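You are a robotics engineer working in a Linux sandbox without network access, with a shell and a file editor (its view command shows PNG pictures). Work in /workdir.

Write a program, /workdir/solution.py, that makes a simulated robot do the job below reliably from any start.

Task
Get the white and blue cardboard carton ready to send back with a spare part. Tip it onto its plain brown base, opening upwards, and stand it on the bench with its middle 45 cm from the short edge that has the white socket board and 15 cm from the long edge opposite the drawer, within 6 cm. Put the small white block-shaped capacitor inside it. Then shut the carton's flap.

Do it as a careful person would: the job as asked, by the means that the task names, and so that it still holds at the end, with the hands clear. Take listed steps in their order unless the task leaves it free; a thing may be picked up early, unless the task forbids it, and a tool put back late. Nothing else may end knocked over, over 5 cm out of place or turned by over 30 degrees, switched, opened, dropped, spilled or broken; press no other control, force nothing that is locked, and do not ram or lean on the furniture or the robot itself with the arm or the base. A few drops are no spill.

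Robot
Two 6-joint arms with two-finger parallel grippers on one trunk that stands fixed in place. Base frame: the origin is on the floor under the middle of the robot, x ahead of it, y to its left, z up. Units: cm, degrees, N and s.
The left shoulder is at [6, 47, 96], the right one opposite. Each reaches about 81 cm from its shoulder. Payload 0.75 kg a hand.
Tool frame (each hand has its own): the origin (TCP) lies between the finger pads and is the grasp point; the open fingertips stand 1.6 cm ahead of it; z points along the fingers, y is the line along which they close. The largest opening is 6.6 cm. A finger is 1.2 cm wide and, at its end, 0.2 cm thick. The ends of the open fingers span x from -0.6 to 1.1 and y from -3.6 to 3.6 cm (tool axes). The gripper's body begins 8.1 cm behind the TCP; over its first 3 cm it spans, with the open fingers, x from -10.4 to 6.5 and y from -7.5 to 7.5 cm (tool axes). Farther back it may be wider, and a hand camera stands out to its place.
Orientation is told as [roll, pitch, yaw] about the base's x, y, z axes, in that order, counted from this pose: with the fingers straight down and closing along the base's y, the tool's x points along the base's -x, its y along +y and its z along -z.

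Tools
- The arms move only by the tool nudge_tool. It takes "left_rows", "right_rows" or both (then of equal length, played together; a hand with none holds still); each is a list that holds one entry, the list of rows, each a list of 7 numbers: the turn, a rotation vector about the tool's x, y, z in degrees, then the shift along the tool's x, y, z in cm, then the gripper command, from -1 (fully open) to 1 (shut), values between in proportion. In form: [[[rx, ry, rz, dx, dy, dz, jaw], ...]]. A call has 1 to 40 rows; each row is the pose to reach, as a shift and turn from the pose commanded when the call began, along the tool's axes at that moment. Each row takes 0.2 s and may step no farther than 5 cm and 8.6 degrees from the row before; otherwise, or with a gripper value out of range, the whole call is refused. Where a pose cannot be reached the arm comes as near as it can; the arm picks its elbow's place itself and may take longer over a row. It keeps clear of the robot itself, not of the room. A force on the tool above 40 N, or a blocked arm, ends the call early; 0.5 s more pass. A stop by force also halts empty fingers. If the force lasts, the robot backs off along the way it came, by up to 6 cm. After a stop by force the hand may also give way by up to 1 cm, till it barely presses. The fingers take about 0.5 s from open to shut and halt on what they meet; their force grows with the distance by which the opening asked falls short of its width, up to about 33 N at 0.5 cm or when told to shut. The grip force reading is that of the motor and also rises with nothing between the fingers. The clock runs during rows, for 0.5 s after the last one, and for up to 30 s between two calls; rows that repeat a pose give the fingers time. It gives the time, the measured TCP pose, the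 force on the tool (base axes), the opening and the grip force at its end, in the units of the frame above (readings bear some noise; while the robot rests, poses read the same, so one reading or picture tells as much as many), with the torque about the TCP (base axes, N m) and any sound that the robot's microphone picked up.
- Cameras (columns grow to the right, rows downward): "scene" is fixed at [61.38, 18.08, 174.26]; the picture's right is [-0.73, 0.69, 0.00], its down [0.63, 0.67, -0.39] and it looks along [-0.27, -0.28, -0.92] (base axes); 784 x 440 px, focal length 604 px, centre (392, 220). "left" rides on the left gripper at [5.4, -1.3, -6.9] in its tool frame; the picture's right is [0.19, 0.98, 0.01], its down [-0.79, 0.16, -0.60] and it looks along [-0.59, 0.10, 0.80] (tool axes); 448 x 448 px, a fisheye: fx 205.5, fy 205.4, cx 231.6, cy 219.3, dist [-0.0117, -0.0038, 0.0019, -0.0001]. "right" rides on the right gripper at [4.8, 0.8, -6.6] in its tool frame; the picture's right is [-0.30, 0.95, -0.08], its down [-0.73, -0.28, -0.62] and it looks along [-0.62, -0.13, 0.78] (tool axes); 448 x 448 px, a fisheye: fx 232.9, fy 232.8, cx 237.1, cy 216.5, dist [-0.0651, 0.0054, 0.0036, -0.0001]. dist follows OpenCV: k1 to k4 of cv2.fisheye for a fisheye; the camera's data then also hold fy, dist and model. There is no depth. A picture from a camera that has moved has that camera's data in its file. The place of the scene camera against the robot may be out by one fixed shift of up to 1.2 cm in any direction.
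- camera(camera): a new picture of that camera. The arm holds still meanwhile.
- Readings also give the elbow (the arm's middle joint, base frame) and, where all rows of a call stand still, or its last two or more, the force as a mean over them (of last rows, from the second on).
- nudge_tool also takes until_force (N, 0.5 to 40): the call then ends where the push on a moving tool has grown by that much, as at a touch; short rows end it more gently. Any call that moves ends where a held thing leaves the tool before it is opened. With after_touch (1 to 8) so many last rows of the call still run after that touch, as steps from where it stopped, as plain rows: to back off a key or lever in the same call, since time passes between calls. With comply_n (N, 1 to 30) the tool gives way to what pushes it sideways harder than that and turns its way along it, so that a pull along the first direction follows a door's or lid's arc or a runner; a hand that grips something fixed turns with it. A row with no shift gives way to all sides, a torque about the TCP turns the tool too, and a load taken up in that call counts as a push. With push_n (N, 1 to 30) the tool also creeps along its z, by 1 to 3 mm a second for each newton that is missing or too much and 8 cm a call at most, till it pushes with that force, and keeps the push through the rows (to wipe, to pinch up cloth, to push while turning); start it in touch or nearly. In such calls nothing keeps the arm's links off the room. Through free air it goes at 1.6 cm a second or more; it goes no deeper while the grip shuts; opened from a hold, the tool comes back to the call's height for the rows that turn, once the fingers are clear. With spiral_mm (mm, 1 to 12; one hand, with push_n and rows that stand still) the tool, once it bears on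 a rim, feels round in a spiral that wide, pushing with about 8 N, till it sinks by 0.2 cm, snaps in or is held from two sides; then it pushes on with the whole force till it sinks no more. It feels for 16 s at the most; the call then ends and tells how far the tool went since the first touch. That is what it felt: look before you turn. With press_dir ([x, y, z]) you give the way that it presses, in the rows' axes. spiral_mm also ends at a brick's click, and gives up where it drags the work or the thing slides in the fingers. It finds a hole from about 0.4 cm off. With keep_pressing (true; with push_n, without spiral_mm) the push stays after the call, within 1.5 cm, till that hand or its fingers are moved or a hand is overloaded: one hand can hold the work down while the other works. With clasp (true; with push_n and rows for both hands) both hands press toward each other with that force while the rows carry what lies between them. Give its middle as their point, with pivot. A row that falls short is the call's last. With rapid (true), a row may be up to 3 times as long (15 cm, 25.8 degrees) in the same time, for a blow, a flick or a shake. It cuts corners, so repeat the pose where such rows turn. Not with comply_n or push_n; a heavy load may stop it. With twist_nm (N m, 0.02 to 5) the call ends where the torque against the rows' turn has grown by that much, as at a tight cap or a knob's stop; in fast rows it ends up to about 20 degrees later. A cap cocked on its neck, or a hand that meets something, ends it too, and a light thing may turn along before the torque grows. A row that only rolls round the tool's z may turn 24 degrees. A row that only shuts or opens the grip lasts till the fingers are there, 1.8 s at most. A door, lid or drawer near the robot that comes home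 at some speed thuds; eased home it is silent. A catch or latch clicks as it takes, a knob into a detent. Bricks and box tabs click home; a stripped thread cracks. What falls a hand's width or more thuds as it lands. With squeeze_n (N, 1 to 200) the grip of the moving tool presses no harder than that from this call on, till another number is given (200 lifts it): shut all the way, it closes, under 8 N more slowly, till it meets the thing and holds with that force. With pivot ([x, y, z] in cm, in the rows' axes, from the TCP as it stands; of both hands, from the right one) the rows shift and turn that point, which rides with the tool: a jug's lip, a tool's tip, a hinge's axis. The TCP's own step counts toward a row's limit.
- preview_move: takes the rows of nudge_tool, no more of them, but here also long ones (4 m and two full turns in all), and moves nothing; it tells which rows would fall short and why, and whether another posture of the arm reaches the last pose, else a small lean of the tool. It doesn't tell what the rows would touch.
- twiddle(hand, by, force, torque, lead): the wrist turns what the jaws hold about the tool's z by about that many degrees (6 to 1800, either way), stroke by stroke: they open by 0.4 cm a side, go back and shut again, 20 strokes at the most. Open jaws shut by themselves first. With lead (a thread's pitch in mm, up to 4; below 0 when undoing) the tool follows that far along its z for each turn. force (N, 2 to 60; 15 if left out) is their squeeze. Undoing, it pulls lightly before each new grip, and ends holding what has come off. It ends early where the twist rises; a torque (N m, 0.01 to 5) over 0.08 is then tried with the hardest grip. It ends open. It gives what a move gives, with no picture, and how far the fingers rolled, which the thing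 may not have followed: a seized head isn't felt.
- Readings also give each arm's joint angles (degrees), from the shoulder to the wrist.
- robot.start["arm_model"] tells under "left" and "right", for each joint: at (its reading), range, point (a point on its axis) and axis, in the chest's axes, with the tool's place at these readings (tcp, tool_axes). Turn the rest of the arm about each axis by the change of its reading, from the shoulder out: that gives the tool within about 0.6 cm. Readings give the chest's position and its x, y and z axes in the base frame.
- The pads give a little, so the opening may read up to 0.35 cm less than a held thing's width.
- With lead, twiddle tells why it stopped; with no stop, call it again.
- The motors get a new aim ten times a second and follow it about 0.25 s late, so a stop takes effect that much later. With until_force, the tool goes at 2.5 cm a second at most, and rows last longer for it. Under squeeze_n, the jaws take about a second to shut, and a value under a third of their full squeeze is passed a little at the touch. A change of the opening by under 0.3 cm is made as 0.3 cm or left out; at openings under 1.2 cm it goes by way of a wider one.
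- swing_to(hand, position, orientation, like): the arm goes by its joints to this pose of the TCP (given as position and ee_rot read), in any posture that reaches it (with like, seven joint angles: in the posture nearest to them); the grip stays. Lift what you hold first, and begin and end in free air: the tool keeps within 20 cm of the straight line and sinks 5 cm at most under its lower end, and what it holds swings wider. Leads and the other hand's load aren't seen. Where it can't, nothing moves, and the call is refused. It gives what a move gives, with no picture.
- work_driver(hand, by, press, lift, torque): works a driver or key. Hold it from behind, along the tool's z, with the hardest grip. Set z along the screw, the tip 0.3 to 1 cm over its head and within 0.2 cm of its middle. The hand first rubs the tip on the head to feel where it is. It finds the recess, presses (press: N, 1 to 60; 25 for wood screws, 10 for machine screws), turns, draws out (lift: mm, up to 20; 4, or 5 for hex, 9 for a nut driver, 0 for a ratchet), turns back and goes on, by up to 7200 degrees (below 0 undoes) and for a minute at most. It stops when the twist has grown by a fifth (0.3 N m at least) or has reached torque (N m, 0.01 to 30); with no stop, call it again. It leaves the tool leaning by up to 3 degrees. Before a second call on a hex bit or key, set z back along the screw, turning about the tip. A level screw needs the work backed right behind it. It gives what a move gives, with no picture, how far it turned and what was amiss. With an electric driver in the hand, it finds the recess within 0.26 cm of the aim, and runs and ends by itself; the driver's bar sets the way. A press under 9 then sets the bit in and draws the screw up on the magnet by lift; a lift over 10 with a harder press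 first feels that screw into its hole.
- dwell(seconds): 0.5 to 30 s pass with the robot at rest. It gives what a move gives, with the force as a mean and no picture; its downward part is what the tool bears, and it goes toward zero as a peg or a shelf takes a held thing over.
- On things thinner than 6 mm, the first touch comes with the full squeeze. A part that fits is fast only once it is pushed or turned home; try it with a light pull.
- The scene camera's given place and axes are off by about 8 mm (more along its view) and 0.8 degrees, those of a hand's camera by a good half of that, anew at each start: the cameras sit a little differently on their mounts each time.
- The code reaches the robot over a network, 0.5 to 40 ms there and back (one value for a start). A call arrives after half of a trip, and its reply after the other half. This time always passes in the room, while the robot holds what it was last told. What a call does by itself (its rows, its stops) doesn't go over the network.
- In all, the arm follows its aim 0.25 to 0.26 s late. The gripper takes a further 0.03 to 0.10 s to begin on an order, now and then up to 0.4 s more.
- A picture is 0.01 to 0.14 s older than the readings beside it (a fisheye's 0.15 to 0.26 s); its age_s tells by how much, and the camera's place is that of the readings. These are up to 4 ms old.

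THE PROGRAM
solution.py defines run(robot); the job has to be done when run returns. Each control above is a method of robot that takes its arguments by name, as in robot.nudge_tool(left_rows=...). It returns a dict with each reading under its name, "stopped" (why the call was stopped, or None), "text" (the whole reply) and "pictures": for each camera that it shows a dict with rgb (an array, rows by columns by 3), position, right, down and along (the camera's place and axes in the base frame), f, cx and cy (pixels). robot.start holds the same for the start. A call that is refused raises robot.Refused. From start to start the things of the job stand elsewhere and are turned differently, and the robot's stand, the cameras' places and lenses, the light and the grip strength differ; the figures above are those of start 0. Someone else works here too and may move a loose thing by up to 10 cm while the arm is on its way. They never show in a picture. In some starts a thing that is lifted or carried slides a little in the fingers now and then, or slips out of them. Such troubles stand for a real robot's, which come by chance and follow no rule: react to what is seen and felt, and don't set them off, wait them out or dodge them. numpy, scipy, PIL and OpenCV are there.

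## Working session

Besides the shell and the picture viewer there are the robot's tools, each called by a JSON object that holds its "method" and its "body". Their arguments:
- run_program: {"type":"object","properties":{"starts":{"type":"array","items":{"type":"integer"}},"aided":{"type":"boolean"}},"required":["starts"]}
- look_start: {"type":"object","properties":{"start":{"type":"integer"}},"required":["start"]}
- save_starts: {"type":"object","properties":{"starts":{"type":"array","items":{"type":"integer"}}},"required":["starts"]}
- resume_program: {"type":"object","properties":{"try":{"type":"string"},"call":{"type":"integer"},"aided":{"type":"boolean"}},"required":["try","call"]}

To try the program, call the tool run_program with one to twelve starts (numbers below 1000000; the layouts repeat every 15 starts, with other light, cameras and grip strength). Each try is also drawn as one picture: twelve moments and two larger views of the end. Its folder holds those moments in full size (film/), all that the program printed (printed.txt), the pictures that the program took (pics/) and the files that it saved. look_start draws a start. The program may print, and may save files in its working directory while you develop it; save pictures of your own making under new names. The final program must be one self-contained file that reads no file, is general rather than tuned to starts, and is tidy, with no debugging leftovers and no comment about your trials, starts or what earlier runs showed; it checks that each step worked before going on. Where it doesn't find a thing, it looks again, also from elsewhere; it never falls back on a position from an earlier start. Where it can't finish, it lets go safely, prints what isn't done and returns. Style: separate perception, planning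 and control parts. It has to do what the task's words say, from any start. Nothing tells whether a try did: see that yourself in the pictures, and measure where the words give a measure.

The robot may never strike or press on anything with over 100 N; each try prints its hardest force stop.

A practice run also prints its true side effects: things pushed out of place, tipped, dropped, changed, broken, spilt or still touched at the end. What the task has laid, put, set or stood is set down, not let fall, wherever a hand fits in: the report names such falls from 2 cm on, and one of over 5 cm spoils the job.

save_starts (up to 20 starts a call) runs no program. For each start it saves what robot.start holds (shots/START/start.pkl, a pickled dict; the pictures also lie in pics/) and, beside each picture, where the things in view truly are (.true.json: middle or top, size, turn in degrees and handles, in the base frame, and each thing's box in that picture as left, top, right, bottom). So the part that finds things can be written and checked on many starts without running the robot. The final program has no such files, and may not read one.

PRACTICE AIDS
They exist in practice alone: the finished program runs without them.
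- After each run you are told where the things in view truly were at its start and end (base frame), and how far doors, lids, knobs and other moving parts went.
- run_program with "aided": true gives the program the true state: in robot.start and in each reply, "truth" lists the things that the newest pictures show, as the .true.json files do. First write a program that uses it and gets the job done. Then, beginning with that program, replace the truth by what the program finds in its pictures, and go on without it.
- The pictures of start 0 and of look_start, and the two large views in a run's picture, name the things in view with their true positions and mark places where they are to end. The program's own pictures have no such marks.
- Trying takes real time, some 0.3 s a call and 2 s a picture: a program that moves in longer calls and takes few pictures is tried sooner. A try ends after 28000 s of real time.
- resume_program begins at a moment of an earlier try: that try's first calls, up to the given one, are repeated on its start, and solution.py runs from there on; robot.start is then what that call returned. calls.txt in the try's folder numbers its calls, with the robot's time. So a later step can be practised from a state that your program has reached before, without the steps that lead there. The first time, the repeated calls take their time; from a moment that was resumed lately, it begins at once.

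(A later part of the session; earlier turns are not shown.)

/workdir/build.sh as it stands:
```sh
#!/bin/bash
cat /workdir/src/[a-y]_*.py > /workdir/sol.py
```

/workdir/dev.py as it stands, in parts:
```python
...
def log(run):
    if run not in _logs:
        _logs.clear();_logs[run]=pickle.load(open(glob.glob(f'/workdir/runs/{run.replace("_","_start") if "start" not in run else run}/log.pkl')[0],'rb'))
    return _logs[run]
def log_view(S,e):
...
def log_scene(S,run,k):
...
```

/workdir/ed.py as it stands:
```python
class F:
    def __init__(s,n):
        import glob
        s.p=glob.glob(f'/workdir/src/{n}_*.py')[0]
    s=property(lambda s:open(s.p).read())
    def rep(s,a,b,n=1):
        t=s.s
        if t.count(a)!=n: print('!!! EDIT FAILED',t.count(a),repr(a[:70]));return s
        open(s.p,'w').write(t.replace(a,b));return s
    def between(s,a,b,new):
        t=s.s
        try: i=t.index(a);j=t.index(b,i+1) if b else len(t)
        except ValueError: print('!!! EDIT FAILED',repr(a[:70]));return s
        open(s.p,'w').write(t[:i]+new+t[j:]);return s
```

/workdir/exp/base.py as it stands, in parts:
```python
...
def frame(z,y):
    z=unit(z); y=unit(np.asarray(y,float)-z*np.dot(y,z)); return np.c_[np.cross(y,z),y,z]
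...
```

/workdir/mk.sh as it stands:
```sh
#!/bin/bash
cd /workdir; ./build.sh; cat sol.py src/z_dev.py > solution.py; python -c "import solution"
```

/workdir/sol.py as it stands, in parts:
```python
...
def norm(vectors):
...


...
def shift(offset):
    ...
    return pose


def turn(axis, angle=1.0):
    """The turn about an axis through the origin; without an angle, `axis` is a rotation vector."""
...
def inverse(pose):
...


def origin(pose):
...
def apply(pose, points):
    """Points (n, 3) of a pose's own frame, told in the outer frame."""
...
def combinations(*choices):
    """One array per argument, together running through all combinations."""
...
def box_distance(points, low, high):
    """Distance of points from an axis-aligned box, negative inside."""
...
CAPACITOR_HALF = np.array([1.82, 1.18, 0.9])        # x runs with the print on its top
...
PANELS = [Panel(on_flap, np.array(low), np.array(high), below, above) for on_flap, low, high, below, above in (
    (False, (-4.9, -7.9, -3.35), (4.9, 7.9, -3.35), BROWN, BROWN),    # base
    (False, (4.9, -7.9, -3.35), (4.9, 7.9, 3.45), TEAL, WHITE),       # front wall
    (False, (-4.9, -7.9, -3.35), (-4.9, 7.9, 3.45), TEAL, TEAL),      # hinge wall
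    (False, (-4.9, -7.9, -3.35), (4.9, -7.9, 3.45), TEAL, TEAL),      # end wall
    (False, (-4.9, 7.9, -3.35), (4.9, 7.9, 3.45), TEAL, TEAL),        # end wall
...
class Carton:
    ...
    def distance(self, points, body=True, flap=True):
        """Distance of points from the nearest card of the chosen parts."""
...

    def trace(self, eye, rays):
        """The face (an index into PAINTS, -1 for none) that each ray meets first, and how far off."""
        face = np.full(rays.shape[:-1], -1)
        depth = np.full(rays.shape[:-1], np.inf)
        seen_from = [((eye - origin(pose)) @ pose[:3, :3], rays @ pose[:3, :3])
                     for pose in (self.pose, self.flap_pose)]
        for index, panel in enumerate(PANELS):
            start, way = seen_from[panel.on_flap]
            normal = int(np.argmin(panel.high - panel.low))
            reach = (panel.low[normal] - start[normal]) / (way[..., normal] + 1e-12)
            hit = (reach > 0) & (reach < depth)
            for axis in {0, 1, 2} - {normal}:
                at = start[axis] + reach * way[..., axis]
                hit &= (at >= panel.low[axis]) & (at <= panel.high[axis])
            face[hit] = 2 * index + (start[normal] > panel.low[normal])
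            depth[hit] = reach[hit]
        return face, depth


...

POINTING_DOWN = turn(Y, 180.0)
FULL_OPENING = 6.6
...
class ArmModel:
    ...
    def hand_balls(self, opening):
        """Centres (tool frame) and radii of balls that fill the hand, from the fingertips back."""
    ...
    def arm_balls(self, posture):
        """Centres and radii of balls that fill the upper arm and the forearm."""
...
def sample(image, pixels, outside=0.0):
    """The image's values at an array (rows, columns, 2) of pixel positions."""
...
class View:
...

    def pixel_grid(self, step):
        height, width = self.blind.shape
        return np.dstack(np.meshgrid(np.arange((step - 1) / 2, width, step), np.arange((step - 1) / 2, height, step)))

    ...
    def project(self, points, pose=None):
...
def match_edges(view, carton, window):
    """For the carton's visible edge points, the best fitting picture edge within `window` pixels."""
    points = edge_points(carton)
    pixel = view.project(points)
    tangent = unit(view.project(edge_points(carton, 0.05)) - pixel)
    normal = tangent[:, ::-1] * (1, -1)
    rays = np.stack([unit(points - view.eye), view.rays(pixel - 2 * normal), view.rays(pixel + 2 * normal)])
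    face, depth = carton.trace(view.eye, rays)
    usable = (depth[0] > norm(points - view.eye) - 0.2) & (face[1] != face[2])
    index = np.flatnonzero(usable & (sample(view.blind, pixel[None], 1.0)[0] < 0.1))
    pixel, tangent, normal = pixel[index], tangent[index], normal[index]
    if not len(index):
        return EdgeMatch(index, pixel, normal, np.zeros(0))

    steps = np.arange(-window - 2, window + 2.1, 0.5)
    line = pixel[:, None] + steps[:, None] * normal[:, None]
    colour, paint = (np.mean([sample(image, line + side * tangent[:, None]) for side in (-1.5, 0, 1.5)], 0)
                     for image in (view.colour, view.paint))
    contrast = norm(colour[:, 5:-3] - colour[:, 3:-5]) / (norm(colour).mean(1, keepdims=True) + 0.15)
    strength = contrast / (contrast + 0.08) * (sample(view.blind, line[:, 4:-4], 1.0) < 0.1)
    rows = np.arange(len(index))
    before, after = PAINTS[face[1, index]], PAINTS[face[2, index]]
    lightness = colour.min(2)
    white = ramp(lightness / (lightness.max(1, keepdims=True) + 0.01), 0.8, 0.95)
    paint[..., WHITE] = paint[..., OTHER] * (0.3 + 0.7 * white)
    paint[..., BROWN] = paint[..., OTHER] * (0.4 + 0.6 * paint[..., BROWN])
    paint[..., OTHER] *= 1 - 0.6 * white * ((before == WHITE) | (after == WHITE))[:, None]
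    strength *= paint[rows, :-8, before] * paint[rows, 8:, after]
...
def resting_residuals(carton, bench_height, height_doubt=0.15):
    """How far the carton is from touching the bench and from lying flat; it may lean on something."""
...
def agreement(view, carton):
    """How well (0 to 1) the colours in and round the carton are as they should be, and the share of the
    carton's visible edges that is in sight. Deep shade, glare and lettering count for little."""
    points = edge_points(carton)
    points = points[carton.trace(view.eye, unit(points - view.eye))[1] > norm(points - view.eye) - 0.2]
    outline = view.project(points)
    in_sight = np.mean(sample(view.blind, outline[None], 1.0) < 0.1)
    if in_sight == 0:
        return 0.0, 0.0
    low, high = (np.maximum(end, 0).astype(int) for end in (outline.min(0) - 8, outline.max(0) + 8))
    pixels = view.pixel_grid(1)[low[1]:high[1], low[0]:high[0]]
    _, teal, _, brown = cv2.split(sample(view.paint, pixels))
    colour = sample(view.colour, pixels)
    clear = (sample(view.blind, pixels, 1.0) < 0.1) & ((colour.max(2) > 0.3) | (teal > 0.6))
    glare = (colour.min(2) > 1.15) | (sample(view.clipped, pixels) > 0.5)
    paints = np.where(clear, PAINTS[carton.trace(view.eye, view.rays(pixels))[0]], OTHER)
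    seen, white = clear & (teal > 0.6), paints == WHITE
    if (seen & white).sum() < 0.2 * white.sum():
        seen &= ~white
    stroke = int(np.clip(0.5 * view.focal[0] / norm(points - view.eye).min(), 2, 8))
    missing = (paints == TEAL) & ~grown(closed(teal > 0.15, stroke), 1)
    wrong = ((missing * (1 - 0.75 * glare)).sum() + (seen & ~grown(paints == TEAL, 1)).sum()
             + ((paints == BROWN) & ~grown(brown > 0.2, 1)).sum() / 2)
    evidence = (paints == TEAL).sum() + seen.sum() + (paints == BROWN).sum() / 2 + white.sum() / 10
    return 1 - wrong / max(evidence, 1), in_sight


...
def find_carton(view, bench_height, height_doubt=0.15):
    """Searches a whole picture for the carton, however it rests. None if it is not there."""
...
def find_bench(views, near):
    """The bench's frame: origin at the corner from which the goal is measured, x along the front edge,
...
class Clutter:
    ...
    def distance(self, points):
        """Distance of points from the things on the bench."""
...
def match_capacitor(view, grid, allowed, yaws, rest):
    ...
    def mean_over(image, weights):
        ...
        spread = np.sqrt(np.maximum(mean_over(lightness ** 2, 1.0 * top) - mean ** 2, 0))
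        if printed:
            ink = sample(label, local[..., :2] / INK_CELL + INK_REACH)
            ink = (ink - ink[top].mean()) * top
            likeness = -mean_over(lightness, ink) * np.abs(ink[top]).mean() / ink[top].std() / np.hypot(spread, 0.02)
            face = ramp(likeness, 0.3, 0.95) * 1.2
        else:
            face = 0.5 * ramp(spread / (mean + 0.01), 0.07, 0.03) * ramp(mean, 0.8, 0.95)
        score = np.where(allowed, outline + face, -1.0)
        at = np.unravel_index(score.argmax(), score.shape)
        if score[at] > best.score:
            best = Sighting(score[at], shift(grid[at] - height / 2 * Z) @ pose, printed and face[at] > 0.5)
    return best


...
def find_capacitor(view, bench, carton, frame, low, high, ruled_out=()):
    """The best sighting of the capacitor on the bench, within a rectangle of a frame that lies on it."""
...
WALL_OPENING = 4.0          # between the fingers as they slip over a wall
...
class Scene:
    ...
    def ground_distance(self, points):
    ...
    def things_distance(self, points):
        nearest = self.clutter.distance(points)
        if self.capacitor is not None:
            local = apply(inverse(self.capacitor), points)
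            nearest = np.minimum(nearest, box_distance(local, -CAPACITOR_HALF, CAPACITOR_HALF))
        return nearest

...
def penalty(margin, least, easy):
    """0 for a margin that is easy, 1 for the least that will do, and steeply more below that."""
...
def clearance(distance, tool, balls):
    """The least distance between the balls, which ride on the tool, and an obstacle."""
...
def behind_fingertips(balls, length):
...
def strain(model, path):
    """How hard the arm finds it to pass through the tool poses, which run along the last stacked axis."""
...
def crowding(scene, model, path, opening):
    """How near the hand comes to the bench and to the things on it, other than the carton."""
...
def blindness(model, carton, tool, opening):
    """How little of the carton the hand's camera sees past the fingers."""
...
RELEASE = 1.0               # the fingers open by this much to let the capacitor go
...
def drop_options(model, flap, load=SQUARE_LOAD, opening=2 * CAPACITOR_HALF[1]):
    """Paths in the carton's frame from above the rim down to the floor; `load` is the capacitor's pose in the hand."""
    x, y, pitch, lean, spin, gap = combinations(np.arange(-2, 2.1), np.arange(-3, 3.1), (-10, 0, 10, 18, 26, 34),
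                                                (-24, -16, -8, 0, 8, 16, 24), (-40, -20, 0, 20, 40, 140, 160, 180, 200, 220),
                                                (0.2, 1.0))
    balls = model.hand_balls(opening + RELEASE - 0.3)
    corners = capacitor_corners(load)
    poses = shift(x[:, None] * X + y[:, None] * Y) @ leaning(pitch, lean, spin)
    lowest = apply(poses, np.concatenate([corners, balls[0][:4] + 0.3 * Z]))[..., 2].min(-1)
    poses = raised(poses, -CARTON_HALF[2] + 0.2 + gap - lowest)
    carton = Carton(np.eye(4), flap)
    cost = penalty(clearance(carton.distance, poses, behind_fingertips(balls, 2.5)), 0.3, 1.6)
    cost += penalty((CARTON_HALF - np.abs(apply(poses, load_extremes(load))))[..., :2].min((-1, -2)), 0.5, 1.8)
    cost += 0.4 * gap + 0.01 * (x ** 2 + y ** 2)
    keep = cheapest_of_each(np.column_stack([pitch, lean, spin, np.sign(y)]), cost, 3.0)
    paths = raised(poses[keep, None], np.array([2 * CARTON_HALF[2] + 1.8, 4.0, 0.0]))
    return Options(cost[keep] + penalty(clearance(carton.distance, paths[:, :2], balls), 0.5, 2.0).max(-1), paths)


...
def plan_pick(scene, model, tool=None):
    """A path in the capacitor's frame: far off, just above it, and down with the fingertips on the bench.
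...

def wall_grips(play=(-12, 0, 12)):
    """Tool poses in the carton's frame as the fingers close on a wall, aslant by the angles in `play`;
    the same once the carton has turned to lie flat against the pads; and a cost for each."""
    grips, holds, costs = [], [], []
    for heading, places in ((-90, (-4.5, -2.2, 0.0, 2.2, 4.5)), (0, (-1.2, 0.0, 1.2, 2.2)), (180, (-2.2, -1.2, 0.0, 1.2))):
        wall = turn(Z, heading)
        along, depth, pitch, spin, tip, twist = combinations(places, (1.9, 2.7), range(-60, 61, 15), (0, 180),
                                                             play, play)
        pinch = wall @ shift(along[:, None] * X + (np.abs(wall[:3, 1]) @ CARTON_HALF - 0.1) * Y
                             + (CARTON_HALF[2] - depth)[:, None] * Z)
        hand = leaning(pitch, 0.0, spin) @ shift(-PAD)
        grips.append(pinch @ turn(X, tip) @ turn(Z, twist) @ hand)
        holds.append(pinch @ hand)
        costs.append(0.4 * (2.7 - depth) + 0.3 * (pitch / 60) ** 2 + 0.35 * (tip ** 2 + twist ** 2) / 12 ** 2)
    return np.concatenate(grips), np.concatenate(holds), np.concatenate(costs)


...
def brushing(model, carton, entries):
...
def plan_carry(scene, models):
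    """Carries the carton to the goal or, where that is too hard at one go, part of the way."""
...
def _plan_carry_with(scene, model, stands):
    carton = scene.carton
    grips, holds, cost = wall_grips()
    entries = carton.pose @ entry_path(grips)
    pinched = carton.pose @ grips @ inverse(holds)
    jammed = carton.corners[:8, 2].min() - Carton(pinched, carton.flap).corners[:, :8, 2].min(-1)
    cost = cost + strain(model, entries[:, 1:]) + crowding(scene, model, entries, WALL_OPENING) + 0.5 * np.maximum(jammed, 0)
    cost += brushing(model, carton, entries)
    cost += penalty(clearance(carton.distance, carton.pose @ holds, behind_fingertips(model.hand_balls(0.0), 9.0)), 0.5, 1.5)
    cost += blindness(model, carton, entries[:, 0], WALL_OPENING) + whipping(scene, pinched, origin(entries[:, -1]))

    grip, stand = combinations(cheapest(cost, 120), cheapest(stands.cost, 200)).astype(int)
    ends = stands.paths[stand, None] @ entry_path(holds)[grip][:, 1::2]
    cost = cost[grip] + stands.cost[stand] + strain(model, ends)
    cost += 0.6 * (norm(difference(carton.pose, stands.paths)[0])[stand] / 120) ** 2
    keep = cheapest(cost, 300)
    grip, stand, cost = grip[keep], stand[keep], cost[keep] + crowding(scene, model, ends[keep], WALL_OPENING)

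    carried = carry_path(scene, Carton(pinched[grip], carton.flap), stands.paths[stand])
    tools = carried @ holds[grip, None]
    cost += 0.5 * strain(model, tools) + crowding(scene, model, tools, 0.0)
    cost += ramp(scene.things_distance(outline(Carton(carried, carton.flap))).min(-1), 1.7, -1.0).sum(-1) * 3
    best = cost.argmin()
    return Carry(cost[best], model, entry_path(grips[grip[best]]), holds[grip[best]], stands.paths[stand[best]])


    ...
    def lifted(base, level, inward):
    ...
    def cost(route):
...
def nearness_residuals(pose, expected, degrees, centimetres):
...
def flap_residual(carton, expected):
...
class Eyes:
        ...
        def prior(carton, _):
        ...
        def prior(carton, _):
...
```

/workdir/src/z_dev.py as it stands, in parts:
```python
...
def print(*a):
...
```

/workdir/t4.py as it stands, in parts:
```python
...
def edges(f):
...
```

```bash
cd /workdir && cat src/c_bench.py; awk 'length>120 {print FILENAME":"FNR": "$0}' src/[a-y]_*.py; python -m pyflakes sol.py 2>&1 | head; python -m pycodestyle --version
```

```text
# ======================================================================================
# Perception: the bench and what stands on it
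# ======================================================================================

def plan_grid(frame, low, high, cell, height=0.0):
    """Points (rows along y, columns along x) of a level rectangle of a frame."""
    xs, ys = (np.arange(low[axis], high[axis] + cell / 2, cell) for axis in (0, 1))
    local = xs[None, :, None] * X + ys[:, None, None] * Y + height * Z
    return local @ frame[:3, :3].T + origin(frame)


def tints(colour):
    """Lightness, warmth (red over blue) and greenness of scaled colours."""
    red, green, blue = np.moveaxis(colour, -1, 0)
    lightness = (red + green + blue) / 3
    return lightness, (red - blue) / (lightness + 0.05), (green - (red + blue) / 2) / (lightness + 0.05)


def bare_top(view):
    """Per pixel, how much it looks like the bench's pale grey top."""
    lightness, warmth, greenness = tints(blurred(view.colour, 0.8))
    grey = np.maximum(ramp(np.hypot(warmth, 1.5 * greenness), 0.2, 0.1), view.clipped * (view.colour.min(2) > 0.9))
    return (ramp(lightness, 0.45, 0.7) * grey).astype(np.float32)


def hidden(view, carton, points):
    """Whether points lie outside the picture or behind the robot or the carton."""
    return (sample(view.blind, view.project(points), 1.0) > 0.1) | (carton.trace(view.eye, unit(points - view.eye))[0] >= 0)


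def plainly_seen(view, points):
    """Whether points on the bench are seen from steeply above, and not behind the robot's trunk plate."""
    on_plate = view.on_level(view.project(points), TRUNK_PLATE[1][2])
    return (unit(view.eye - points)[..., 2] > 0.5) & (box_distance(on_plate, *TRUNK_PLATE) > 1.0)


def find_bench(views, near):
    """The bench's frame: origin at the corner from which the goal is measured, x along the front edge,
    y along the socket board's edge. `near` is a point on its top. Later views fill the gaps in earlier
    ones. None if no corner is in sight."""
    cell = 0.5
    grid = plan_grid(shift(near), (-60, -60), (60, 60), cell)
    bare, in_sight = np.zeros(grid.shape[:2], np.float32), np.zeros(grid.shape[:2], bool)
    for view in views:
        pixels = view.project(grid)
        fresh = ~in_sight & (sample(view.blind, pixels, 1.0) < 0.1) & plainly_seen(view, grid)
        bare[fresh] = sample(bare_top(view), pixels)[fresh]
        in_sight |= fresh
    in_sight = ~grown(~in_sight, 3) & (norm(grid - near) < 58)
    patches, count = ndimage.label(closed(opened(blurred(bare, 1.0) > 0.5, 2), 4))
    if not count:
        return None
    nearness = ndimage.sum_labels(norm(grid - near) < 30, patches, np.arange(1, count + 1))
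    top = patches == 1 + nearness.argmax()
    border = top & grown(~top, 1)
    spread, rim = grid[border], grid[border & in_sight]

    def edge(heading):
        """The top's outermost straight edge with this inward direction: its offset and the rim points on it."""
        inward = turn(Z, heading)[:3, 0]
        outermost = (spread @ inward).min()
        return max(((offset, rim[np.abs(rim @ inward - offset) < 0.6]) for offset in outermost + np.arange(0.3, 5, 0.5)),
                   key=lambda option: len(option[1]))

    edges = [edge(heading) for heading in range(360)]
    length = np.array([len(points) for _, points in edges]) * cell
    first = np.argmax(length.reshape(4, 90).sum(0))
    corners = []
    for heading in range(first, 360, 90):
        second = (heading + 90) % 360
        if min(length[heading], length[second]) > 8:
            frame = turn(Z, heading) @ shift([edges[heading][0], edges[second][0], near[2]])
            corners.append(_sharpen_corner(views, frame))
    return min(corners, default=None,
               key=lambda frame: norm(origin(frame) - near) - 200 * socket_board_share(views, frame))


def _sharpen_corner(views, frame):
    """Fits the frame's two axes to the steps in lightness along the bench's edges."""
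    for window in (3.0, 1.5, 0.8):
        rows, offsets, weights = [], [], []
        for view, axis in product(views, (0, 1)):
            along, across = np.arange(1.0, 60.0, 0.5), np.arange(-window - 1, window + 1.01, 0.1)
            points = origin(frame) + along[:, None, None] * frame[:3, axis] + across[:, None] * frame[:3, 1 - axis]
            pixels = view.project(points)
            top = sample(bare_top(view), pixels)
            step = np.gradient(blurred(tints(sample(view.colour, pixels))[0] + top, 1.5), axis=1)[:, 10:-10]
            step *= 1 - np.maximum.accumulate(top, axis=1)[:, 3:-17]        # only the outermost step counts
            good = (top[:, -8:].mean(1) - top[:, :8].mean(1) > 0.6) & (sample(view.blind, pixels, 1.0).max(1) < 0.1)
            rows += [(axis, 1 - axis, (1 - 2 * axis) * np.radians(length)) for length in along[good]]
            offsets += list(across[10:-10][step.argmax(1)][good])
            weights += [view.coarseness ** -4] * good.sum()
        if len(rows) < 20:
            break
        rows, offsets, trust = np.array(rows), np.array(offsets), np.array(weights)
        for _ in range(5):
            change = np.linalg.solve((rows.T * trust) @ rows + 0.01 * np.eye(3), (rows.T * trust) @ offsets)
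            trust = weights / (1 + ((rows @ change - offsets) / 0.15) ** 2)
        frame = frame @ shift([change[0], change[1], 0]) @ turn(Z, change[2])
    return frame


def socket_board_share(views, frame):
    """How much of the strip along the frame's y edge shows the socket board's smooth cream white."""
    strip = plan_grid(frame, (3, 15), (9, 65), 0.5, 3.0)
    board = False
    for view in views:
        lightness, warmth, greenness = tints(sample(view.colour, view.project(strip)))
        board |= opened((lightness > 0.8) & (warmth > 0.06) & (warmth < 0.3) & (greenness > -0.04), 3)
    return board.mean()


class Clutter:
    """What stands on the bench besides the carton, as distances in the bench's plane."""

    LOW, HIGH, CELL = np.array([-25.0, -25.0]), np.array([95.0, 70.0]), 0.4
    CUP_RADIUS, CUP_HEIGHT = 4.5, 9.2
    SMALL_HEIGHT, LARGE_HEIGHT = 2.2, 5.5

    def __init__(self, bench):
        self.bench = bench
        self.grid = plan_grid(bench, self.LOW, self.HIGH, self.CELL, 1.0)
        self.local = plan_grid(np.eye(4), self.LOW, self.HIGH, self.CELL)
        self.on_top = self.local[..., :2].min(2) > 0.8
        self.taken = np.zeros(self.on_top.shape, bool)
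        self.unseen = self.on_top.copy()
        self.cup = None
        self.distances = {}
        self._measure()

    def update(self, view, carton):
        pixels = view.project(self.grid)
        seen = self.on_top & ~grown(hidden(view, carton, self.grid), 2) & plainly_seen(view, self.grid)
        lightness, warmth, greenness = tints(blurred(sample(view.colour, pixels), 1.0))
        glare = blurred(sample(view.clipped, pixels), 1.5) > 0.5
        coloured = np.hypot(warmth, 1.6 * greenness) > np.where(glare | (lightness < 0.8), 0.22, 0.11)
        stained = (warmth > 0) & (warmth < 0.4) & (np.abs(greenness) < 0.045)     # or the capacitor
        taken = opened(closed(seen & coloured & ~stained, 3), 1)
        seen &= taken | ~glare
        self.taken[seen] = taken[seen]
        self.unseen &= ~seen
        self._find_cup(view, carton)
        self._measure()

    def _find_cup(self, view, carton):
        grid = self.grid + (self.CUP_HEIGHT - 1.0) * Z
        pixels = view.project(grid)
        lightness, warmth, greenness = tints(blurred(sample(view.colour, pixels), 1.0))
        pink = (warmth > 0.08) & (warmth < 0.6) & (greenness < -0.2 * warmth) & (lightness > 0.2)
        unknown = hidden(view, carton, grid)
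        kernel = disc(round(self.CUP_RADIUS / self.CELL)).astype(np.float32)
        score = cv2.filter2D(np.where(unknown, 0.3, pink * np.minimum(0.6 + lightness, 1.3)).astype(np.float32),
                             -1, kernel / kernel.sum())
        score *= (self.local[..., :2].min(2) > 2) & (norm(self.local - GOAL) < 50) & (self.local[..., 1] < 35)
        if score.max() > 0.6 and (not view.is_close or self.cup is None):
            self.cup = self.local[np.unravel_index(score.argmax(), score.shape)][:2]

    def _measure(self):
        taken = ndimage.binary_fill_holes(self.taken)
        if self.cup is not None:
            taken &= norm(self.local[..., :2] - self.cup) > self.CUP_RADIUS + 3.5
        patches, count = ndimage.label(opened(taken, 1))
        areas = np.bincount(patches.ravel(), minlength=count + 1) * self.CELL ** 2
        large = (patches > 0) & (areas[patches] > 75)
        for name, mask in (("small", patches > 0), ("large", large), ("unseen", self.unseen)):
            signed = ndimage.distance_transform_edt(~mask) - ndimage.distance_transform_edt(mask)
            self.distances[name] = self.CELL * signed if mask.any() else np.full(mask.shape, 99.0)

    def plan_distance(self, name, points):
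        """Distance, seen from above, of points from the small things, the large things or unseen ground."""
        index = np.rint((apply(inverse(self.bench), points)[..., :2] - self.LOW) / self.CELL).astype(int)
        rows, columns = self.taken.shape
        return self.distances[name][np.clip(index[..., 1], 0, rows - 1), np.clip(index[..., 0], 0, columns - 1)]

    def distance(self, points):
        """Distance of points from the things on the bench."""
        local = apply(inverse(self.bench), points)
        nearest = np.minimum(np.maximum(self.plan_distance("small", points), local[..., 2] - self.SMALL_HEIGHT),
                             np.maximum(self.plan_distance("large", points), local[..., 2] - self.LARGE_HEIGHT))
        if self.cup is not None:
            radius = self.CUP_RADIUS - ramp(local[..., 2], self.CUP_HEIGHT, 0.0)
            nearest = np.minimum(nearest, np.maximum(norm(local[..., :2] - self.cup) - radius,
                                                     local[..., 2] - self.CUP_HEIGHT))
        return nearest
src/c_bench.py:30:     return (sample(view.blind, view.project(points), 1.0) > 0.1) | (carton.trace(view.eye, unit(points - view.eye))[0] >= 0)
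src/c_bench.py:64:         return max(((offset, rim[np.abs(rim @ inward - offset) < 0.6]) for offset in outermost + np.arange(0.3, 5, 0.5)),
src/d_capacitor.py:57:         outside = np.min([box_distance(local - part * slant, -CAPACITOR_HALF, CAPACITOR_HALF) for part in (0, 0.5, 1)], 0)
src/d_capacitor.py:58:         outline = mean_over(cream, 1.0 * (outside < 0)) - 1.5 * mean_over(cream, 1.0 * ((outside > blur) & (outside < 1.0)))
src/d_capacitor.py:111:     in_sight = (PAINTS[carton.trace(view.eye, unit(floor - view.eye))[0]] == BROWN) & (sample(view.blind, pixels, 1.0) < 0.1)
src/e_plan.py:76:         return np.minimum.reduce([self.ground_distance(points), self.things_distance(points), self.carton.distance(points)])
src/e_plan.py:208:                                                 (-24, -16, -8, 0, 8, 16, 24), (-40, -20, 0, 20, 40, 140, 160, 180, 200, 220),
src/e_plan.py:263:     for heading, places in ((-90, (-4.5, -2.2, 0.0, 2.2, 4.5)), (0, (-1.2, 0.0, 1.2, 2.2)), (180, (-2.2, -1.2, 0.0, 1.2))):
src/e_plan.py:393:     cost = cost + strain(model, entries[:, 1:]) + crowding(scene, model, entries, WALL_OPENING) + 0.5 * np.maximum(jammed, 0)
src/e_plan.py:395:     cost += penalty(clearance(carton.distance, carton.pose @ holds, behind_fingertips(model.hand_balls(0.0), 9.0)), 0.5, 1.5)
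src/e_plan.py:483:     return min((np.array([posture, lifted(posture, first, inward), lifted(end_posture, second, max(inward, 0.0)), end_posture])
src/f_control.py:36:         return shift(self.readings[self.side + "_position"]) @ turn(Z, yaw) @ turn(Y, pitch) @ turn(X, roll) @ POINTING_DOWN
src/f_control.py:64:         (links, link_radii), (hand, hand_radii) = self.model.arm_balls(self.posture), self.model.hand_balls(self.opening)
src/g_job.py:70:             return np.r_[prior(carton, tool), flap_residual(carton, expected), nearness_residuals(tool, arm.pose, 3.0, 1.2)]
src/g_job.py:100:             return np.r_[nearness_residuals(carton.pose, before.pose, 2.0, 0.3), resting_residuals(carton, scene.height)]
python3.13: No module named pyflakes
python3.13: No module named pycodestyle
```

```bash
cd /workdir && cp sol.py sol_034.py && python - <<'E'
from ed import *
b,c,d,e,f,g=(F(x) for x in 'bcdefg')
b.rep('''    def pixel_grid(self, step):''','''    def sees(self, pixels):
        """Whether pixels lie in the picture and are not marked as blind."""
        return sample(self.blind, pixels, 1.0) < 0.1

    def pixel_grid(self, step):''')
b.rep("(sample(view.blind, pixel[None], 1.0)[0] < 0.1)","view.sees(pixel[None])[0]")
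b.rep("(sample(view.blind, line[:, 4:-4], 1.0) < 0.1)","view.sees(line[:, 4:-4])")
b.rep("np.mean(sample(view.blind, outline[None], 1.0) < 0.1)","view.sees(outline[None]).mean()")
b.rep("(sample(view.blind, pixels, 1.0) < 0.1)","view.sees(pixels)",2)
c.rep("(sample(view.blind, view.project(points), 1.0) > 0.1)","~view.sees(view.project(points))")
c.rep("(sample(view.blind, pixels, 1.0) < 0.1)","view.sees(pixels)")
c.rep("(sample(view.blind, pixels, 1.0).max(1) < 0.1)","view.sees(pixels).all(1)")
d.rep("(sample(view.blind, pixels, 1.0) < 0.1)","view.sees(pixels)")
c.rep('''        outermost = (spread @ inward).min()
        return max(((offset, rim[np.abs(rim @ inward - offset) < 0.6]) for offset in outermost + np.arange(0.3, 5, 0.5)),
''','''        offsets = (spread @ inward).min() + np.arange(0.3, 5, 0.5)
        return max(((offset, rim[np.abs(rim @ inward - offset) < 0.6]) for offset in offsets),
''')
d.rep('''        outside = np.min([box_distance(local - part * slant, -CAPACITOR_HALF, CAPACITOR_HALF) for part in (0, 0.5, 1)], 0)
        outline = mean_over(cream, 1.0 * (outside < 0)) - 1.5 * mean_over(cream, 1.0 * ((outside > blur) & (outside < 1.0)))
        top = box_distance(local, -CAPACITOR_HALF, CAPACITOR_HALF) < -0.15
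        mean = mean_over(lightness, 1.0 * top)
        spread = np.sqrt(np.maximum(mean_over(lightness ** 2, 1.0 * top) - mean ** 2, 0))
''','''        outside = np.min([capacitor_distance(local - part * slant) for part in (0, 0.5, 1)], 0)
        shape = mean_over(cream, outside < 0) - 1.5 * mean_over(cream, (outside > blur) & (outside < 1.0))
        top = capacitor_distance(local) < -0.15
        mean = mean_over(lightness, top)
        spread = np.sqrt(np.maximum(mean_over(lightness ** 2, top) - mean ** 2, 0))
''').rep("np.where(allowed, outline + face, -1.0)","np.where(allowed, shape + face, -1.0)")
F('a').rep('''POINTING_DOWN = turn''','''def capacitor_distance(points):
    """Distance from the capacitor's body of points in its own frame."""
    return box_distance(points, -CAPACITOR_HALF, CAPACITOR_HALF)


POINTING_DOWN = turn''')
e.rep('''            local = apply(inverse(self.capacitor), points)
            nearest = np.minimum(nearest, box_distance(local, -CAPACITOR_HALF, CAPACITOR_HALF))
''','''            nearest = np.minimum(nearest, capacitor_distance(apply(inverse(self.capacitor), points)))
''')
e.rep('''        return np.minimum.reduce([self.ground_distance(points), self.things_distance(points), self.carton.distance(points)])
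''','''        return np.min([self.ground_distance(points), self.things_distance(points), self.carton.distance(points)], 0)
''')
e.between("    x, y, pitch, lean, spin, gap = combinations(","    balls = model.hand_balls(opening + RELEASE",'''    x, y, pitch, lean, spin, gap = combinations(
        range(-2, 3), range(-3, 4), (-10, 0, 10, 18, 26, 34), range(-24, 25, 8),
        (*range(-40, 41, 20), *range(140, 221, 20)), (0.2, 1.0))
''')
e.rep('''    for heading, places in ((-90, (-4.5, -2.2, 0.0, 2.2, 4.5)), (0, (-1.2, 0.0, 1.2, 2.2)), (180, (-2.2, -1.2, 0.0, 1.2))):
''','''    for heading, places in WALL_PLACES.items():
''').rep('''def wall_grips(play''','''# Where along the front wall and the two end walls the fingers may take hold, by each wall's heading.
WALL_PLACES = {-90: (-4.5, -2.2, 0.0, 2.2, 4.5), 0: (-1.2, 0.0, 1.2, 2.2), 180: (-2.2, -1.2, 0.0, 1.2)}


def wall_grips(play''')
e.between("    cost = cost + strain(model, entries[:, 1:]) + crowding","    cost += blindness(model, carton, entries",'''    hand_body = behind_fingertips(model.hand_balls(0.0), 9.0)
    cost += strain(model, entries[:, 1:]) + crowding(scene, model, entries, WALL_OPENING)
    cost += brushing(model, carton, entries) + 0.5 * np.maximum(jammed, 0)
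    cost += penalty(clearance(carton.distance, carton.pose @ holds, hand_body), 0.5, 1.5)
''')
e.between("    return min((np.array([posture, lifted(posture, first",None,'''    routes = (np.array([posture, lifted(posture, first, inward),
                        lifted(end_posture, second, max(inward, 0.0)), end_posture])
              for first, second, inward in product(levels, levels, (0.0, -8.0 if loaded else 10.0))
              if abs(first - second) < 13 or min(first, second) == 0)
    return min(routes, key=cost)[1:]
''')
f.rep('''        return shift(self.readings[self.side + "_position"]) @ turn(Z, yaw) @ turn(Y, pitch) @ turn(X, roll) @ POINTING_DOWN
''','''        orientation = turn(Z, yaw) @ turn(Y, pitch) @ turn(X, roll) @ POINTING_DOWN
        return shift(self.readings[self.side + "_position"]) @ orientation
''')
f.rep('''        (links, link_radii), (hand, hand_radii) = self.model.arm_balls(self.posture), self.model.hand_balls(self.opening)
''','''        links, link_radii = self.model.arm_balls(self.posture)
        hand, hand_radii = self.model.hand_balls(self.opening)
''')
g.rep('''            return np.r_[prior(carton, tool), flap_residual(carton, expected), nearness_residuals(tool, arm.pose, 3.0, 1.2)]
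''','''            return np.r_[prior(carton, tool), flap_residual(carton, expected),
                         nearness_residuals(tool, arm.pose, 3.0, 1.2)]
''')
g.rep('''            return np.r_[nearness_residuals(carton.pose, before.pose, 2.0, 0.3), resting_residuals(carton, scene.height)]
''','''            return np.r_[nearness_residuals(carton.pose, before.pose, 2.0, 0.3),
                         resting_residuals(carton, scene.height)]
''')
E
./build.sh; awk 'length>120' sol.py | wc -l
python - <<'E'
import ast,re,collections
src=open('/workdir/sol.py').read();t=ast.parse(src)
names=collections.Counter(re.findall(r'[A-Za-z_]\w*',src))
for n in ast.walk(t):
    if isinstance(n,(ast.FunctionDef,ast.ClassDef)) and names[n.name]<2: print('unused def',n.name)
    if isinstance(n,ast.Assign):
        for x in ast.walk(n):
            if isinstance(x,ast.Name) and isinstance(x.ctx,ast.Store) and names[x.id]<2: print('unused',x.id)
    if isinstance(n,ast.FunctionDef):
        loads={x.id for x in ast.walk(n) if isinstance(x,ast.Name) and isinstance(x.ctx,ast.Load)}
        st={x.id for x in ast.walk(n) if isinstance(x,ast.Name) and isinstance(x.ctx,ast.Store)}|{a.arg for a in n.args.args}
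        u=[s for s in st-loads if s not in('_','self')]
        if u: print(n.name,'unused local',u)
        top={x.name for x in t.body if isinstance(x,ast.FunctionDef)}
        if st&top: print(n.name,'shadows',st&top)
E
grep -n "body=\|flap=False\|flap=True\|\.distance(.*False" sol.py
```

```text
0
agreement shadows {'outline'}
181:    def distance(self, points, body=True, flap=True):
```

```bash
cd /workdir && python - <<'E'
from ed import *
F('a').between("    def distance(self, points, body=True","    def trace(self",'''    def distance(self, points):
        """Distance of points from the nearest card."""
        seen_from = [apply(inverse(pose), points) for pose in (self.pose, self.flap_pose)]
        nearest = np.inf
        for panel in PANELS:
            local = seen_from[panel.on_flap]
            nearest = np.minimum(nearest, norm(local - np.clip(local, panel.low, panel.high)))
        return nearest

''')
F('b').rep('''    outline = view.project(points)
    in_sight = view.sees(outline[None]).mean()''','''    edges = view.project(points)
    in_sight = view.sees(edges[None]).mean()''').rep("(outline.min(0) - 8, outline.max(0) + 8)","(edges.min(0) - 8, edges.max(0) + 8)")
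E
./build.sh; cat > t35.py <<'E'
from dev import *
import sol, sol_034, time
np.set_printoptions(precision=2,suppress=True,linewidth=200)
for run in ('034_271','034_278','034_281'):
    for S in (sol_034,sol):
        t=time.time()
        L=log(run);k=[k for k,e in enumerate(L) if 'survey' in e['who']][0];sc,ms=log_scene(S,run,k);v=log_view(S,L[k])
        c=S.find_carton(v,sc.height);b=S.find_bench([v],sc.focus);cap=S.find_capacitor(v,sc.bench,sc.carton,sc.bench,(-4,-4),(72,44))
        print(run,c.centre,None if b is None else S.origin(b),'%.3f'%cap.score,'%.3f'%S.plan_carry(sc,ms).cost,sc.capacitor is not None and '%.3f'%S.plan_pick(sc,ms[1]).cost,'%.3f'%S.drop_options(ms[0],115).cost.sum(),'t%.0f'%(time.time()-t))
E
python t35.py
```

```text
034_271 [ 37.85 -39.16  80.96] [ 20.22 -12.16  75.95] 1.635 1.259 9.065 491.395 t7
034_271 [ 37.85 -39.16  80.96] [ 20.22 -12.16  75.95] 1.635 1.259 9.065 491.395 t7
034_278 [46.83  1.08 80.6 ] [22.83  3.5  76.76] 1.940 2.116 2.179 487.082 t7
034_278 [46.83  1.08 80.6 ] [22.83  3.5  76.76] 1.940 2.116 2.179 487.082 t7
034_281 [53.32  0.17 82.27] [24.38  5.94 76.25] 0.864 3.904 149.521 477.591 t8
034_281 [53.32  0.17 82.27] [24.38  5.94 76.25] 0.864 3.904 149.521 477.591 t8
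```

```bash
cd /workdir && ./mk.sh
```

```text
(no output)
```

{"method": "run_program", "body": {"starts": [282,283,284,300,301,302,303,304,305,306,307,308], "aided": true}}

```text
start 282: the program ran to its end; ended at 245 s after 152 calls; force stops 0; side effects: none; picture: runs/035_start282/film.png
truly, at the start (base frame, cm): torch carton middle [48.3, 63.8, 82.1], turned 46.0 degrees; bench back strip top [77.0, 34.8, 76.2], turned 141.0 degrees; fan capacitor middle [42.6, 55.0, 77.1], turned -16.0 degrees; carton flap middle [53.9, 56.8, 77.8], turned to 83.7 degrees (shut 0.0, open 150.0)
truly, at the end (base frame, cm): torch carton middle [61.6, 48.6, 79.6], turned 82.0 degrees; bench back strip top [77.0, 34.8, 76.2], turned 141.0 degrees; torch carton top [61.6, 48.6, 76.3], turned 82.0 degrees; carton flap middle [61.6, 49.1, 83.1], turned to -0.0 degrees (shut 0.0, open 150.0)
truly, parts that move: carton flap turns from 0 (shut) to 150 (open) degrees: 83.7 at the start, -0 to 115 on the way, -0 at the end; iron mains switch turns from -12 (shut) to 12 (open) degrees: -12 at the start, -12 to -12 on the way, -12 at the end
The carton stands packed and shut at its place.
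real 301

start 283: the program ran to its end; ended at 231 s after 146 calls; force stops 0; side effects: none; picture: runs/035_start283/film.png
truly, at the start (base frame, cm): torch carton middle [37.2, -39.3, 80.1], turned 88.0 degrees; bench back strip top [39.3, -78.9, 75.0], turned 96.0 degrees; fan capacitor middle [25.6, -45.9, 75.9], turned -100.0 degrees; torch carton top [37.3, -36.1, 80.1], turned 88.0 degrees; carton flap middle [36.9, -48.3, 75.5], turned to 86.4 degrees (shut 0.0, open 150.0); plastic cup middle [38.7, -24.7, 79.6], turned 61.0 degrees
truly, at the end (base frame, cm): torch carton middle [38.1, -59.2, 78.5], turned 36.0 degrees; bench back strip top [39.3, -78.9, 75.0], turned 96.0 degrees; carton flap middle [38.4, -59.0, 81.9], turned to -0.0 degrees (shut 0.0, open 150.0)
truly, parts that move: carton flap turns from 0 (shut) to 150 (open) degrees: 86.4 at the start, -0 to 109.8 on the way, -0 at the end; iron mains switch turns from -12 (shut) to 12 (open) degrees: -12 at the start, -12 to -12 on the way, -12 at the end; top left small parts cabinet drawer slides from 0 (shut) to 125 (open) mm: 0 at the start, 0 to 0 on the way, 0 at the end
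The carton stands packed and shut at its place.
real 301

start 284: the program ran to its end; ended at 308 s after 168 calls; force stops 0; side effects: none; picture: runs/035_start284/film.png
truly, at the start (base frame, cm): torch carton middle [52.7, -5.8, 82.8], turned 146.0 degrees; bench back strip top [76.8, -39.6, 76.8], turned 130.0 degrees; fan capacitor middle [35.8, -6.4, 77.7], turned -74.0 degrees; carton flap middle [58.4, -13.6, 77.9], turned to 104.6 degrees (shut 0.0, open 150.0); plastic cup middle [47.9, 7.0, 81.3], turned 88.0 degrees
truly, at the end (base frame, cm): torch carton middle [64.4, -21.4, 80.2], turned 129.0 degrees; bench back strip top [76.8, -39.6, 76.8], turned 130.0 degrees; fan capacitor middle [65.4, -21.4, 77.9], turned -49.0 degrees; carton flap middle [64.2, -21.0, 83.7], turned to -0.0 degrees (shut 0.0, open 150.0)
truly, parts that move: carton flap turns from 0 (shut) to 150 (open) degrees: 104.6 at the start, -0 to 114.4 on the way, -0 at the end; iron mains switch turns from -12 (shut) to 12 (open) degrees: -12 at the start, -12 to -12 on the way, -12 at the end
Setback: the carton is not where it was seen.
The carton stands packed and shut at its place.
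real 394

start 300: the program ran to its end; ended at 308 s after 181 calls; force stops 0; side effects: none; picture: runs/035_start300/film.png
truly, at the start (base frame, cm): torch carton middle [45.8, 5.2, 78.6], turned 141.0 degrees; bench back strip top [81.7, -27.6, 75.2], turned 141.0 degrees; fan capacitor middle [48.7, -10.8, 76.1], turned 112.0 degrees; torch carton top [45.8, 5.2, 75.4], turned 141.0 degrees; carton flap middle [48.2, 3.2, 87.3], turned to 70.6 degrees (shut 0.0, open 150.0); plastic cup middle [36.9, 12.2, 79.7], turned 176.0 degrees
truly, at the end (base frame, cm): torch carton middle [64.1, -14.4, 78.6], turned 142.0 degrees; bench back strip top [81.7, -27.6, 75.2], turned 141.0 degrees; carton flap middle [63.7, -14.2, 82.1], turned to -0.0 degrees (shut 0.0, open 150.0)
truly, parts that move: carton flap turns from 0 (shut) to 150 (open) degrees: 70.6 at the start, -0 to 115.4 on the way, -0 at the end
Setback: stopped in row 5 (right hand): the held thing left the tool; the commanded pose is now the measured one.
The carton stands packed and shut at its place.
real 365

start 301: the program ran to its end; ended at 267 s after 164 calls; force stops 0; side effects: none; picture: runs/035_start301/film.png
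truly, at the start (base frame, cm): torch carton middle [39.8, -40.3, 80.7], turned 78.0 degrees; bench back strip top [39.4, -78.4, 75.6], turned 95.0 degrees; fan capacitor middle [25.2, -38.1, 76.5], turned -47.0 degrees; torch carton top [40.6, -37.1, 80.6], turned 78.0 degrees; carton flap middle [37.9, -49.1, 76.0], turned to 87.8 degrees (shut 0.0, open 150.0); plastic cup middle [40.3, -24.1, 80.1], turned 131.0 degrees
truly, at the end (base frame, cm): torch carton middle [40.1, -55.9, 79.1], turned 5.0 degrees; bench back strip top [39.4, -78.4, 75.6], turned 95.0 degrees; carton flap middle [40.5, -55.8, 82.5], turned to -0.0 degrees (shut 0.0, open 150.0); top left small parts cabinet drawer middle [18.5, 91.7, 113.0], slid to 0.0 (shut 0.0, open 12.5)
truly, parts that move: carton flap turns from 0 (shut) to 150 (open) degrees: 87.8 at the start, -0 to 116 on the way, -0 at the end; top left small parts cabinet drawer slides from 0 (shut) to 125 (open) mm: 0 at the start, 0 to 0 on the way, 0 at the end; iron mains switch turns from -12 (shut) to 12 (open) degrees: -12 at the start, -12 to -12 on the way, -12 at the end
Setback: the carton is not where it was seen.
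The carton stands packed and shut at its place.
real 326

start 302: the program ran to its end; ended at 232 s after 135 calls; force stops 0; side effects: none; picture: runs/035_start302/film.png
truly, at the start (base frame, cm): torch carton middle [47.4, 4.4, 79.2], turned 135.0 degrees; bench back strip top [80.0, -31.6, 75.8], turned 135.0 degrees; fan capacitor middle [42.2, -7.0, 76.7], turned -131.0 degrees; torch carton top [47.4, 4.4, 75.9], turned 135.0 degrees; carton flap middle [49.2, 2.6, 87.6], turned to 64.9 degrees (shut 0.0, open 150.0); plastic cup middle [42.7, 15.2, 80.3], turned 164.0 degrees
truly, at the end (base frame, cm): torch carton middle [65.4, -16.9, 79.2], turned 135.0 degrees; bench back strip top [80.0, -31.6, 75.8], turned 135.0 degrees; fan capacitor middle [66.2, -16.7, 76.8], turned -45.0 degrees; carton flap middle [65.1, -16.6, 82.7], turned to -0.0 degrees (shut 0.0, open 150.0)
truly, parts that move: carton flap turns from 0 (shut) to 150 (open) degrees: 64.9 at the start, -0 to 133.2 on the way, -0 at the end; iron mains switch turns from -12 (shut) to 12 (open) degrees: -12 at the start, -12 to -12 on the way, -12 at the end
The carton stands packed and shut at its place.
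real 291

start 303: the program ran to its end; ended at 221 s after 125 calls; force stops 0; side effects: none; picture: runs/035_start303/film.png
truly, at the start (base frame, cm): torch carton middle [55.8, -3.9, 80.9], turned 119.0 degrees; bench back strip top [81.4, -34.5, 75.2], turned 136.0 degrees; fan capacitor middle [50.2, -14.7, 76.1], turned 16.0 degrees; torch carton top [54.3, -1.1, 80.1], turned 119.0 degrees; carton flap middle [60.6, -12.6, 77.7], turned to 95.6 degrees (shut 0.0, open 150.0); plastic cup middle [48.2, 8.4, 79.7], turned 79.0 degrees
truly, at the end (base frame, cm): torch carton middle [65.8, -19.8, 78.6], turned 135.0 degrees; bench back strip top [81.4, -34.5, 75.2], turned 136.0 degrees; carton flap middle [65.5, -19.5, 82.1], turned to -0.0 degrees (shut 0.0, open 150.0)
truly, parts that move: carton flap turns from 0 (shut) to 150 (open) degrees: 95.6 at the start, -0 to 118.9 on the way, -0 at the end; iron mains switch turns from -12 (shut) to 12 (open) degrees: -12 at the start, -12 to -12 on the way, -12 at the end
The carton stands packed and shut at its place.
real 282

start 304: the program ran to its end; ended at 226 s after 134 calls; force stops 0; side effects: none; picture: runs/035_start304/film.png
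truly, at the start (base frame, cm): torch carton middle [36.3, 9.5, 80.3], turned 91.0 degrees; bench back strip top [34.9, -39.1, 76.8], turned 91.0 degrees; fan capacitor middle [26.6, 3.4, 77.7], turned 108.0 degrees; torch carton top [36.3, 9.5, 77.0], turned 91.0 degrees; carton flap middle [36.4, 5.3, 89.1], turned to 81.7 degrees (shut 0.0, open 150.0); plastic cup middle [40.0, 19.3, 81.3], turned 89.0 degrees
truly, at the end (base frame, cm): torch carton middle [36.6, -17.0, 80.3], turned 77.0 degrees; bench back strip top [34.9, -39.1, 76.8], turned 91.0 degrees; carton flap middle [36.7, -16.6, 83.7], turned to -0.0 degrees (shut 0.0, open 150.0)
truly, parts that move: carton flap turns from 0 (shut) to 150 (open) degrees: 81.7 at the start, -0 to 117.6 on the way, -0 at the end; iron mains switch turns from -12 (shut) to 12 (open) degrees: -12 at the start, -12 to -12 on the way, -12 at the end
The carton stands packed and shut at its place.
real 302

start 305: the program ran to its end; ended at 252 s after 153 calls; force stops 0; side effects: none; picture: runs/035_start305/film.png
truly, at the start (base frame, cm): torch carton middle [52.5, -3.7, 81.6], turned 140.0 degrees; bench back strip top [80.5, -36.0, 76.2], turned 134.0 degrees; fan capacitor middle [45.8, -15.4, 77.1], turned -31.0 degrees; torch carton top [50.0, -1.6, 81.2], turned 140.0 degrees; carton flap middle [59.5, -9.6, 79.0], turned to 76.2 degrees (shut 0.0, open 150.0); plastic cup middle [46.3, 9.3, 80.7], turned 143.0 degrees
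truly, at the end (base frame, cm): torch carton middle [64.2, -20.7, 79.6], turned 134.0 degrees; bench back strip top [80.5, -36.0, 76.2], turned 134.0 degrees; fan capacitor middle [63.9, -20.3, 77.3], turned -44.0 degrees; torch carton top [64.2, -20.7, 76.4], turned 134.0 degrees; carton flap middle [63.9, -20.4, 83.1], turned to -0.0 degrees (shut 0.0, open 150.0)
truly, parts that move: carton flap turns from 0 (shut) to 150 (open) degrees: 76.2 at the start, -0 to 113 on the way, -0 at the end; iron mains switch turns from -12 (shut) to 12 (open) degrees: -12 at the start, -12 to -12 on the way, -12 at the end
The carton stands packed and shut at its place.
real 312

start 306: the program ran to its end; ended at 258 s after 146 calls; force stops 0; side effects: none; picture: runs/035_start306/film.png
truly, at the start (base frame, cm): torch carton middle [52.0, 2.5, 81.7], turned 56.0 degrees; bench back strip top [80.6, -25.5, 75.8], turned 141.0 degrees; fan capacitor middle [47.1, -5.7, 76.7], turned 179.0 degrees; torch carton top [49.5, 4.5, 81.7], turned 56.0 degrees; carton flap middle [58.7, -3.6, 77.1], turned to 87.5 degrees (shut 0.0, open 150.0); plastic cup middle [39.4, 14.6, 80.3], turned 172.0 degrees
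truly, at the end (base frame, cm): torch carton middle [61.5, -12.9, 79.2], turned 142.0 degrees; bench back strip top [80.6, -25.5, 75.8], turned 141.0 degrees; torch carton top [61.5, -12.9, 75.9], turned 142.0 degrees; carton flap middle [61.2, -12.7, 82.7], turned to -0.0 degrees (shut 0.0, open 150.0)
truly, parts that move: carton flap turns from 0 (shut) to 150 (open) degrees: 87.5 at the start, -0 to 122.9 on the way, -0 at the end; iron mains switch turns from -12 (shut) to 12 (open) degrees: -12 at the start, -12 to -12 on the way, -12 at the end
The carton stands packed and shut at its place.
real 320

start 307: the program ran to its end; ended at 216 s after 137 calls; force stops 0; side effects: none; picture: runs/035_start307/film.png
truly, at the start (base frame, cm): torch carton middle [38.9, -32.2, 79.2], turned 94.0 degrees; bench back strip top [39.6, -80.7, 75.8], turned 94.0 degrees; fan capacitor middle [41.3, -43.1, 76.7], turned -160.0 degrees; torch carton top [38.9, -32.2, 75.9], turned 94.0 degrees; carton flap middle [39.1, -36.3, 88.1], turned to 81.7 degrees (shut 0.0, open 150.0); plastic cup middle [36.4, -20.0, 80.3], turned 39.0 degrees; top left small parts cabinet drawer middle [23.1, 89.9, 113.2], slid to 0.0 (shut 0.0, open 12.5); top second small parts cabinet drawer middle [32.8, 90.5, 113.2], slid to 0.0 (shut 0.0, open 12.5)
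truly, at the end (base frame, cm): torch carton middle [41.0, -60.8, 79.2], turned 19.0 degrees; bench back strip top [39.6, -80.7, 75.8], turned 94.0 degrees; carton flap middle [41.4, -60.7, 82.7], turned to -0.0 degrees (shut 0.0, open 150.0); top left small parts cabinet drawer middle [23.1, 89.9, 113.2], slid to 0.0 (shut 0.0, open 12.5)
truly, parts that move: carton flap turns from 0 (shut) to 150 (open) degrees: 81.7 at the start, -0 to 113.5 on the way, -0 at the end; top left small parts cabinet drawer slides from 0 (shut) to 125 (open) mm: 0 at the start, 0 to 0 on the way, 0 at the end; top second small parts cabinet drawer slides from 0 (shut) to 125 (open) mm: 0 at the start, 0 to 0 on the way, 0 at the end; iron mains switch turns from -12 (shut) to 12 (open) degrees: -12 at the start, -12 to -12 on the way, -12 at the end
The carton stands packed and shut at its place.
real 283

start 308: the program ran to its end; ended at 255 s after 150 calls; force stops 0; side effects: none; picture: runs/035_start308/film.png
truly, at the start (base frame, cm): torch carton middle [46.3, 1.8, 78.7], turned 135.0 degrees; bench back strip top [79.0, -34.2, 75.3], turned 135.0 degrees; fan capacitor middle [47.4, -8.4, 76.2], turned 23.0 degrees; torch carton top [46.3, 1.8, 75.4], turned 135.0 degrees; carton flap middle [50.4, -2.2, 87.6], turned to 98.1 degrees (shut 0.0, open 150.0); plastic cup middle [38.8, 9.8, 79.8], turned 110.0 degrees
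truly, at the end (base frame, cm): torch carton middle [64.2, -16.8, 78.7], turned 135.0 degrees; bench back strip top [79.0, -34.2, 75.3], turned 135.0 degrees; torch carton top [64.2, -16.8, 75.4], turned 135.0 degrees; carton flap middle [63.9, -16.5, 82.2], turned to -0.0 degrees (shut 0.0, open 150.0)
truly, parts that move: carton flap turns from 0 (shut) to 150 (open) degrees: 98.1 at the start, -0 to 115.9 on the way, -0 at the end; iron mains switch turns from -12 (shut) to 12 (open) degrees: -12 at the start, -12 to -12 on the way, -12 at the end
The carton stands packed and shut at its place.
real 317
```

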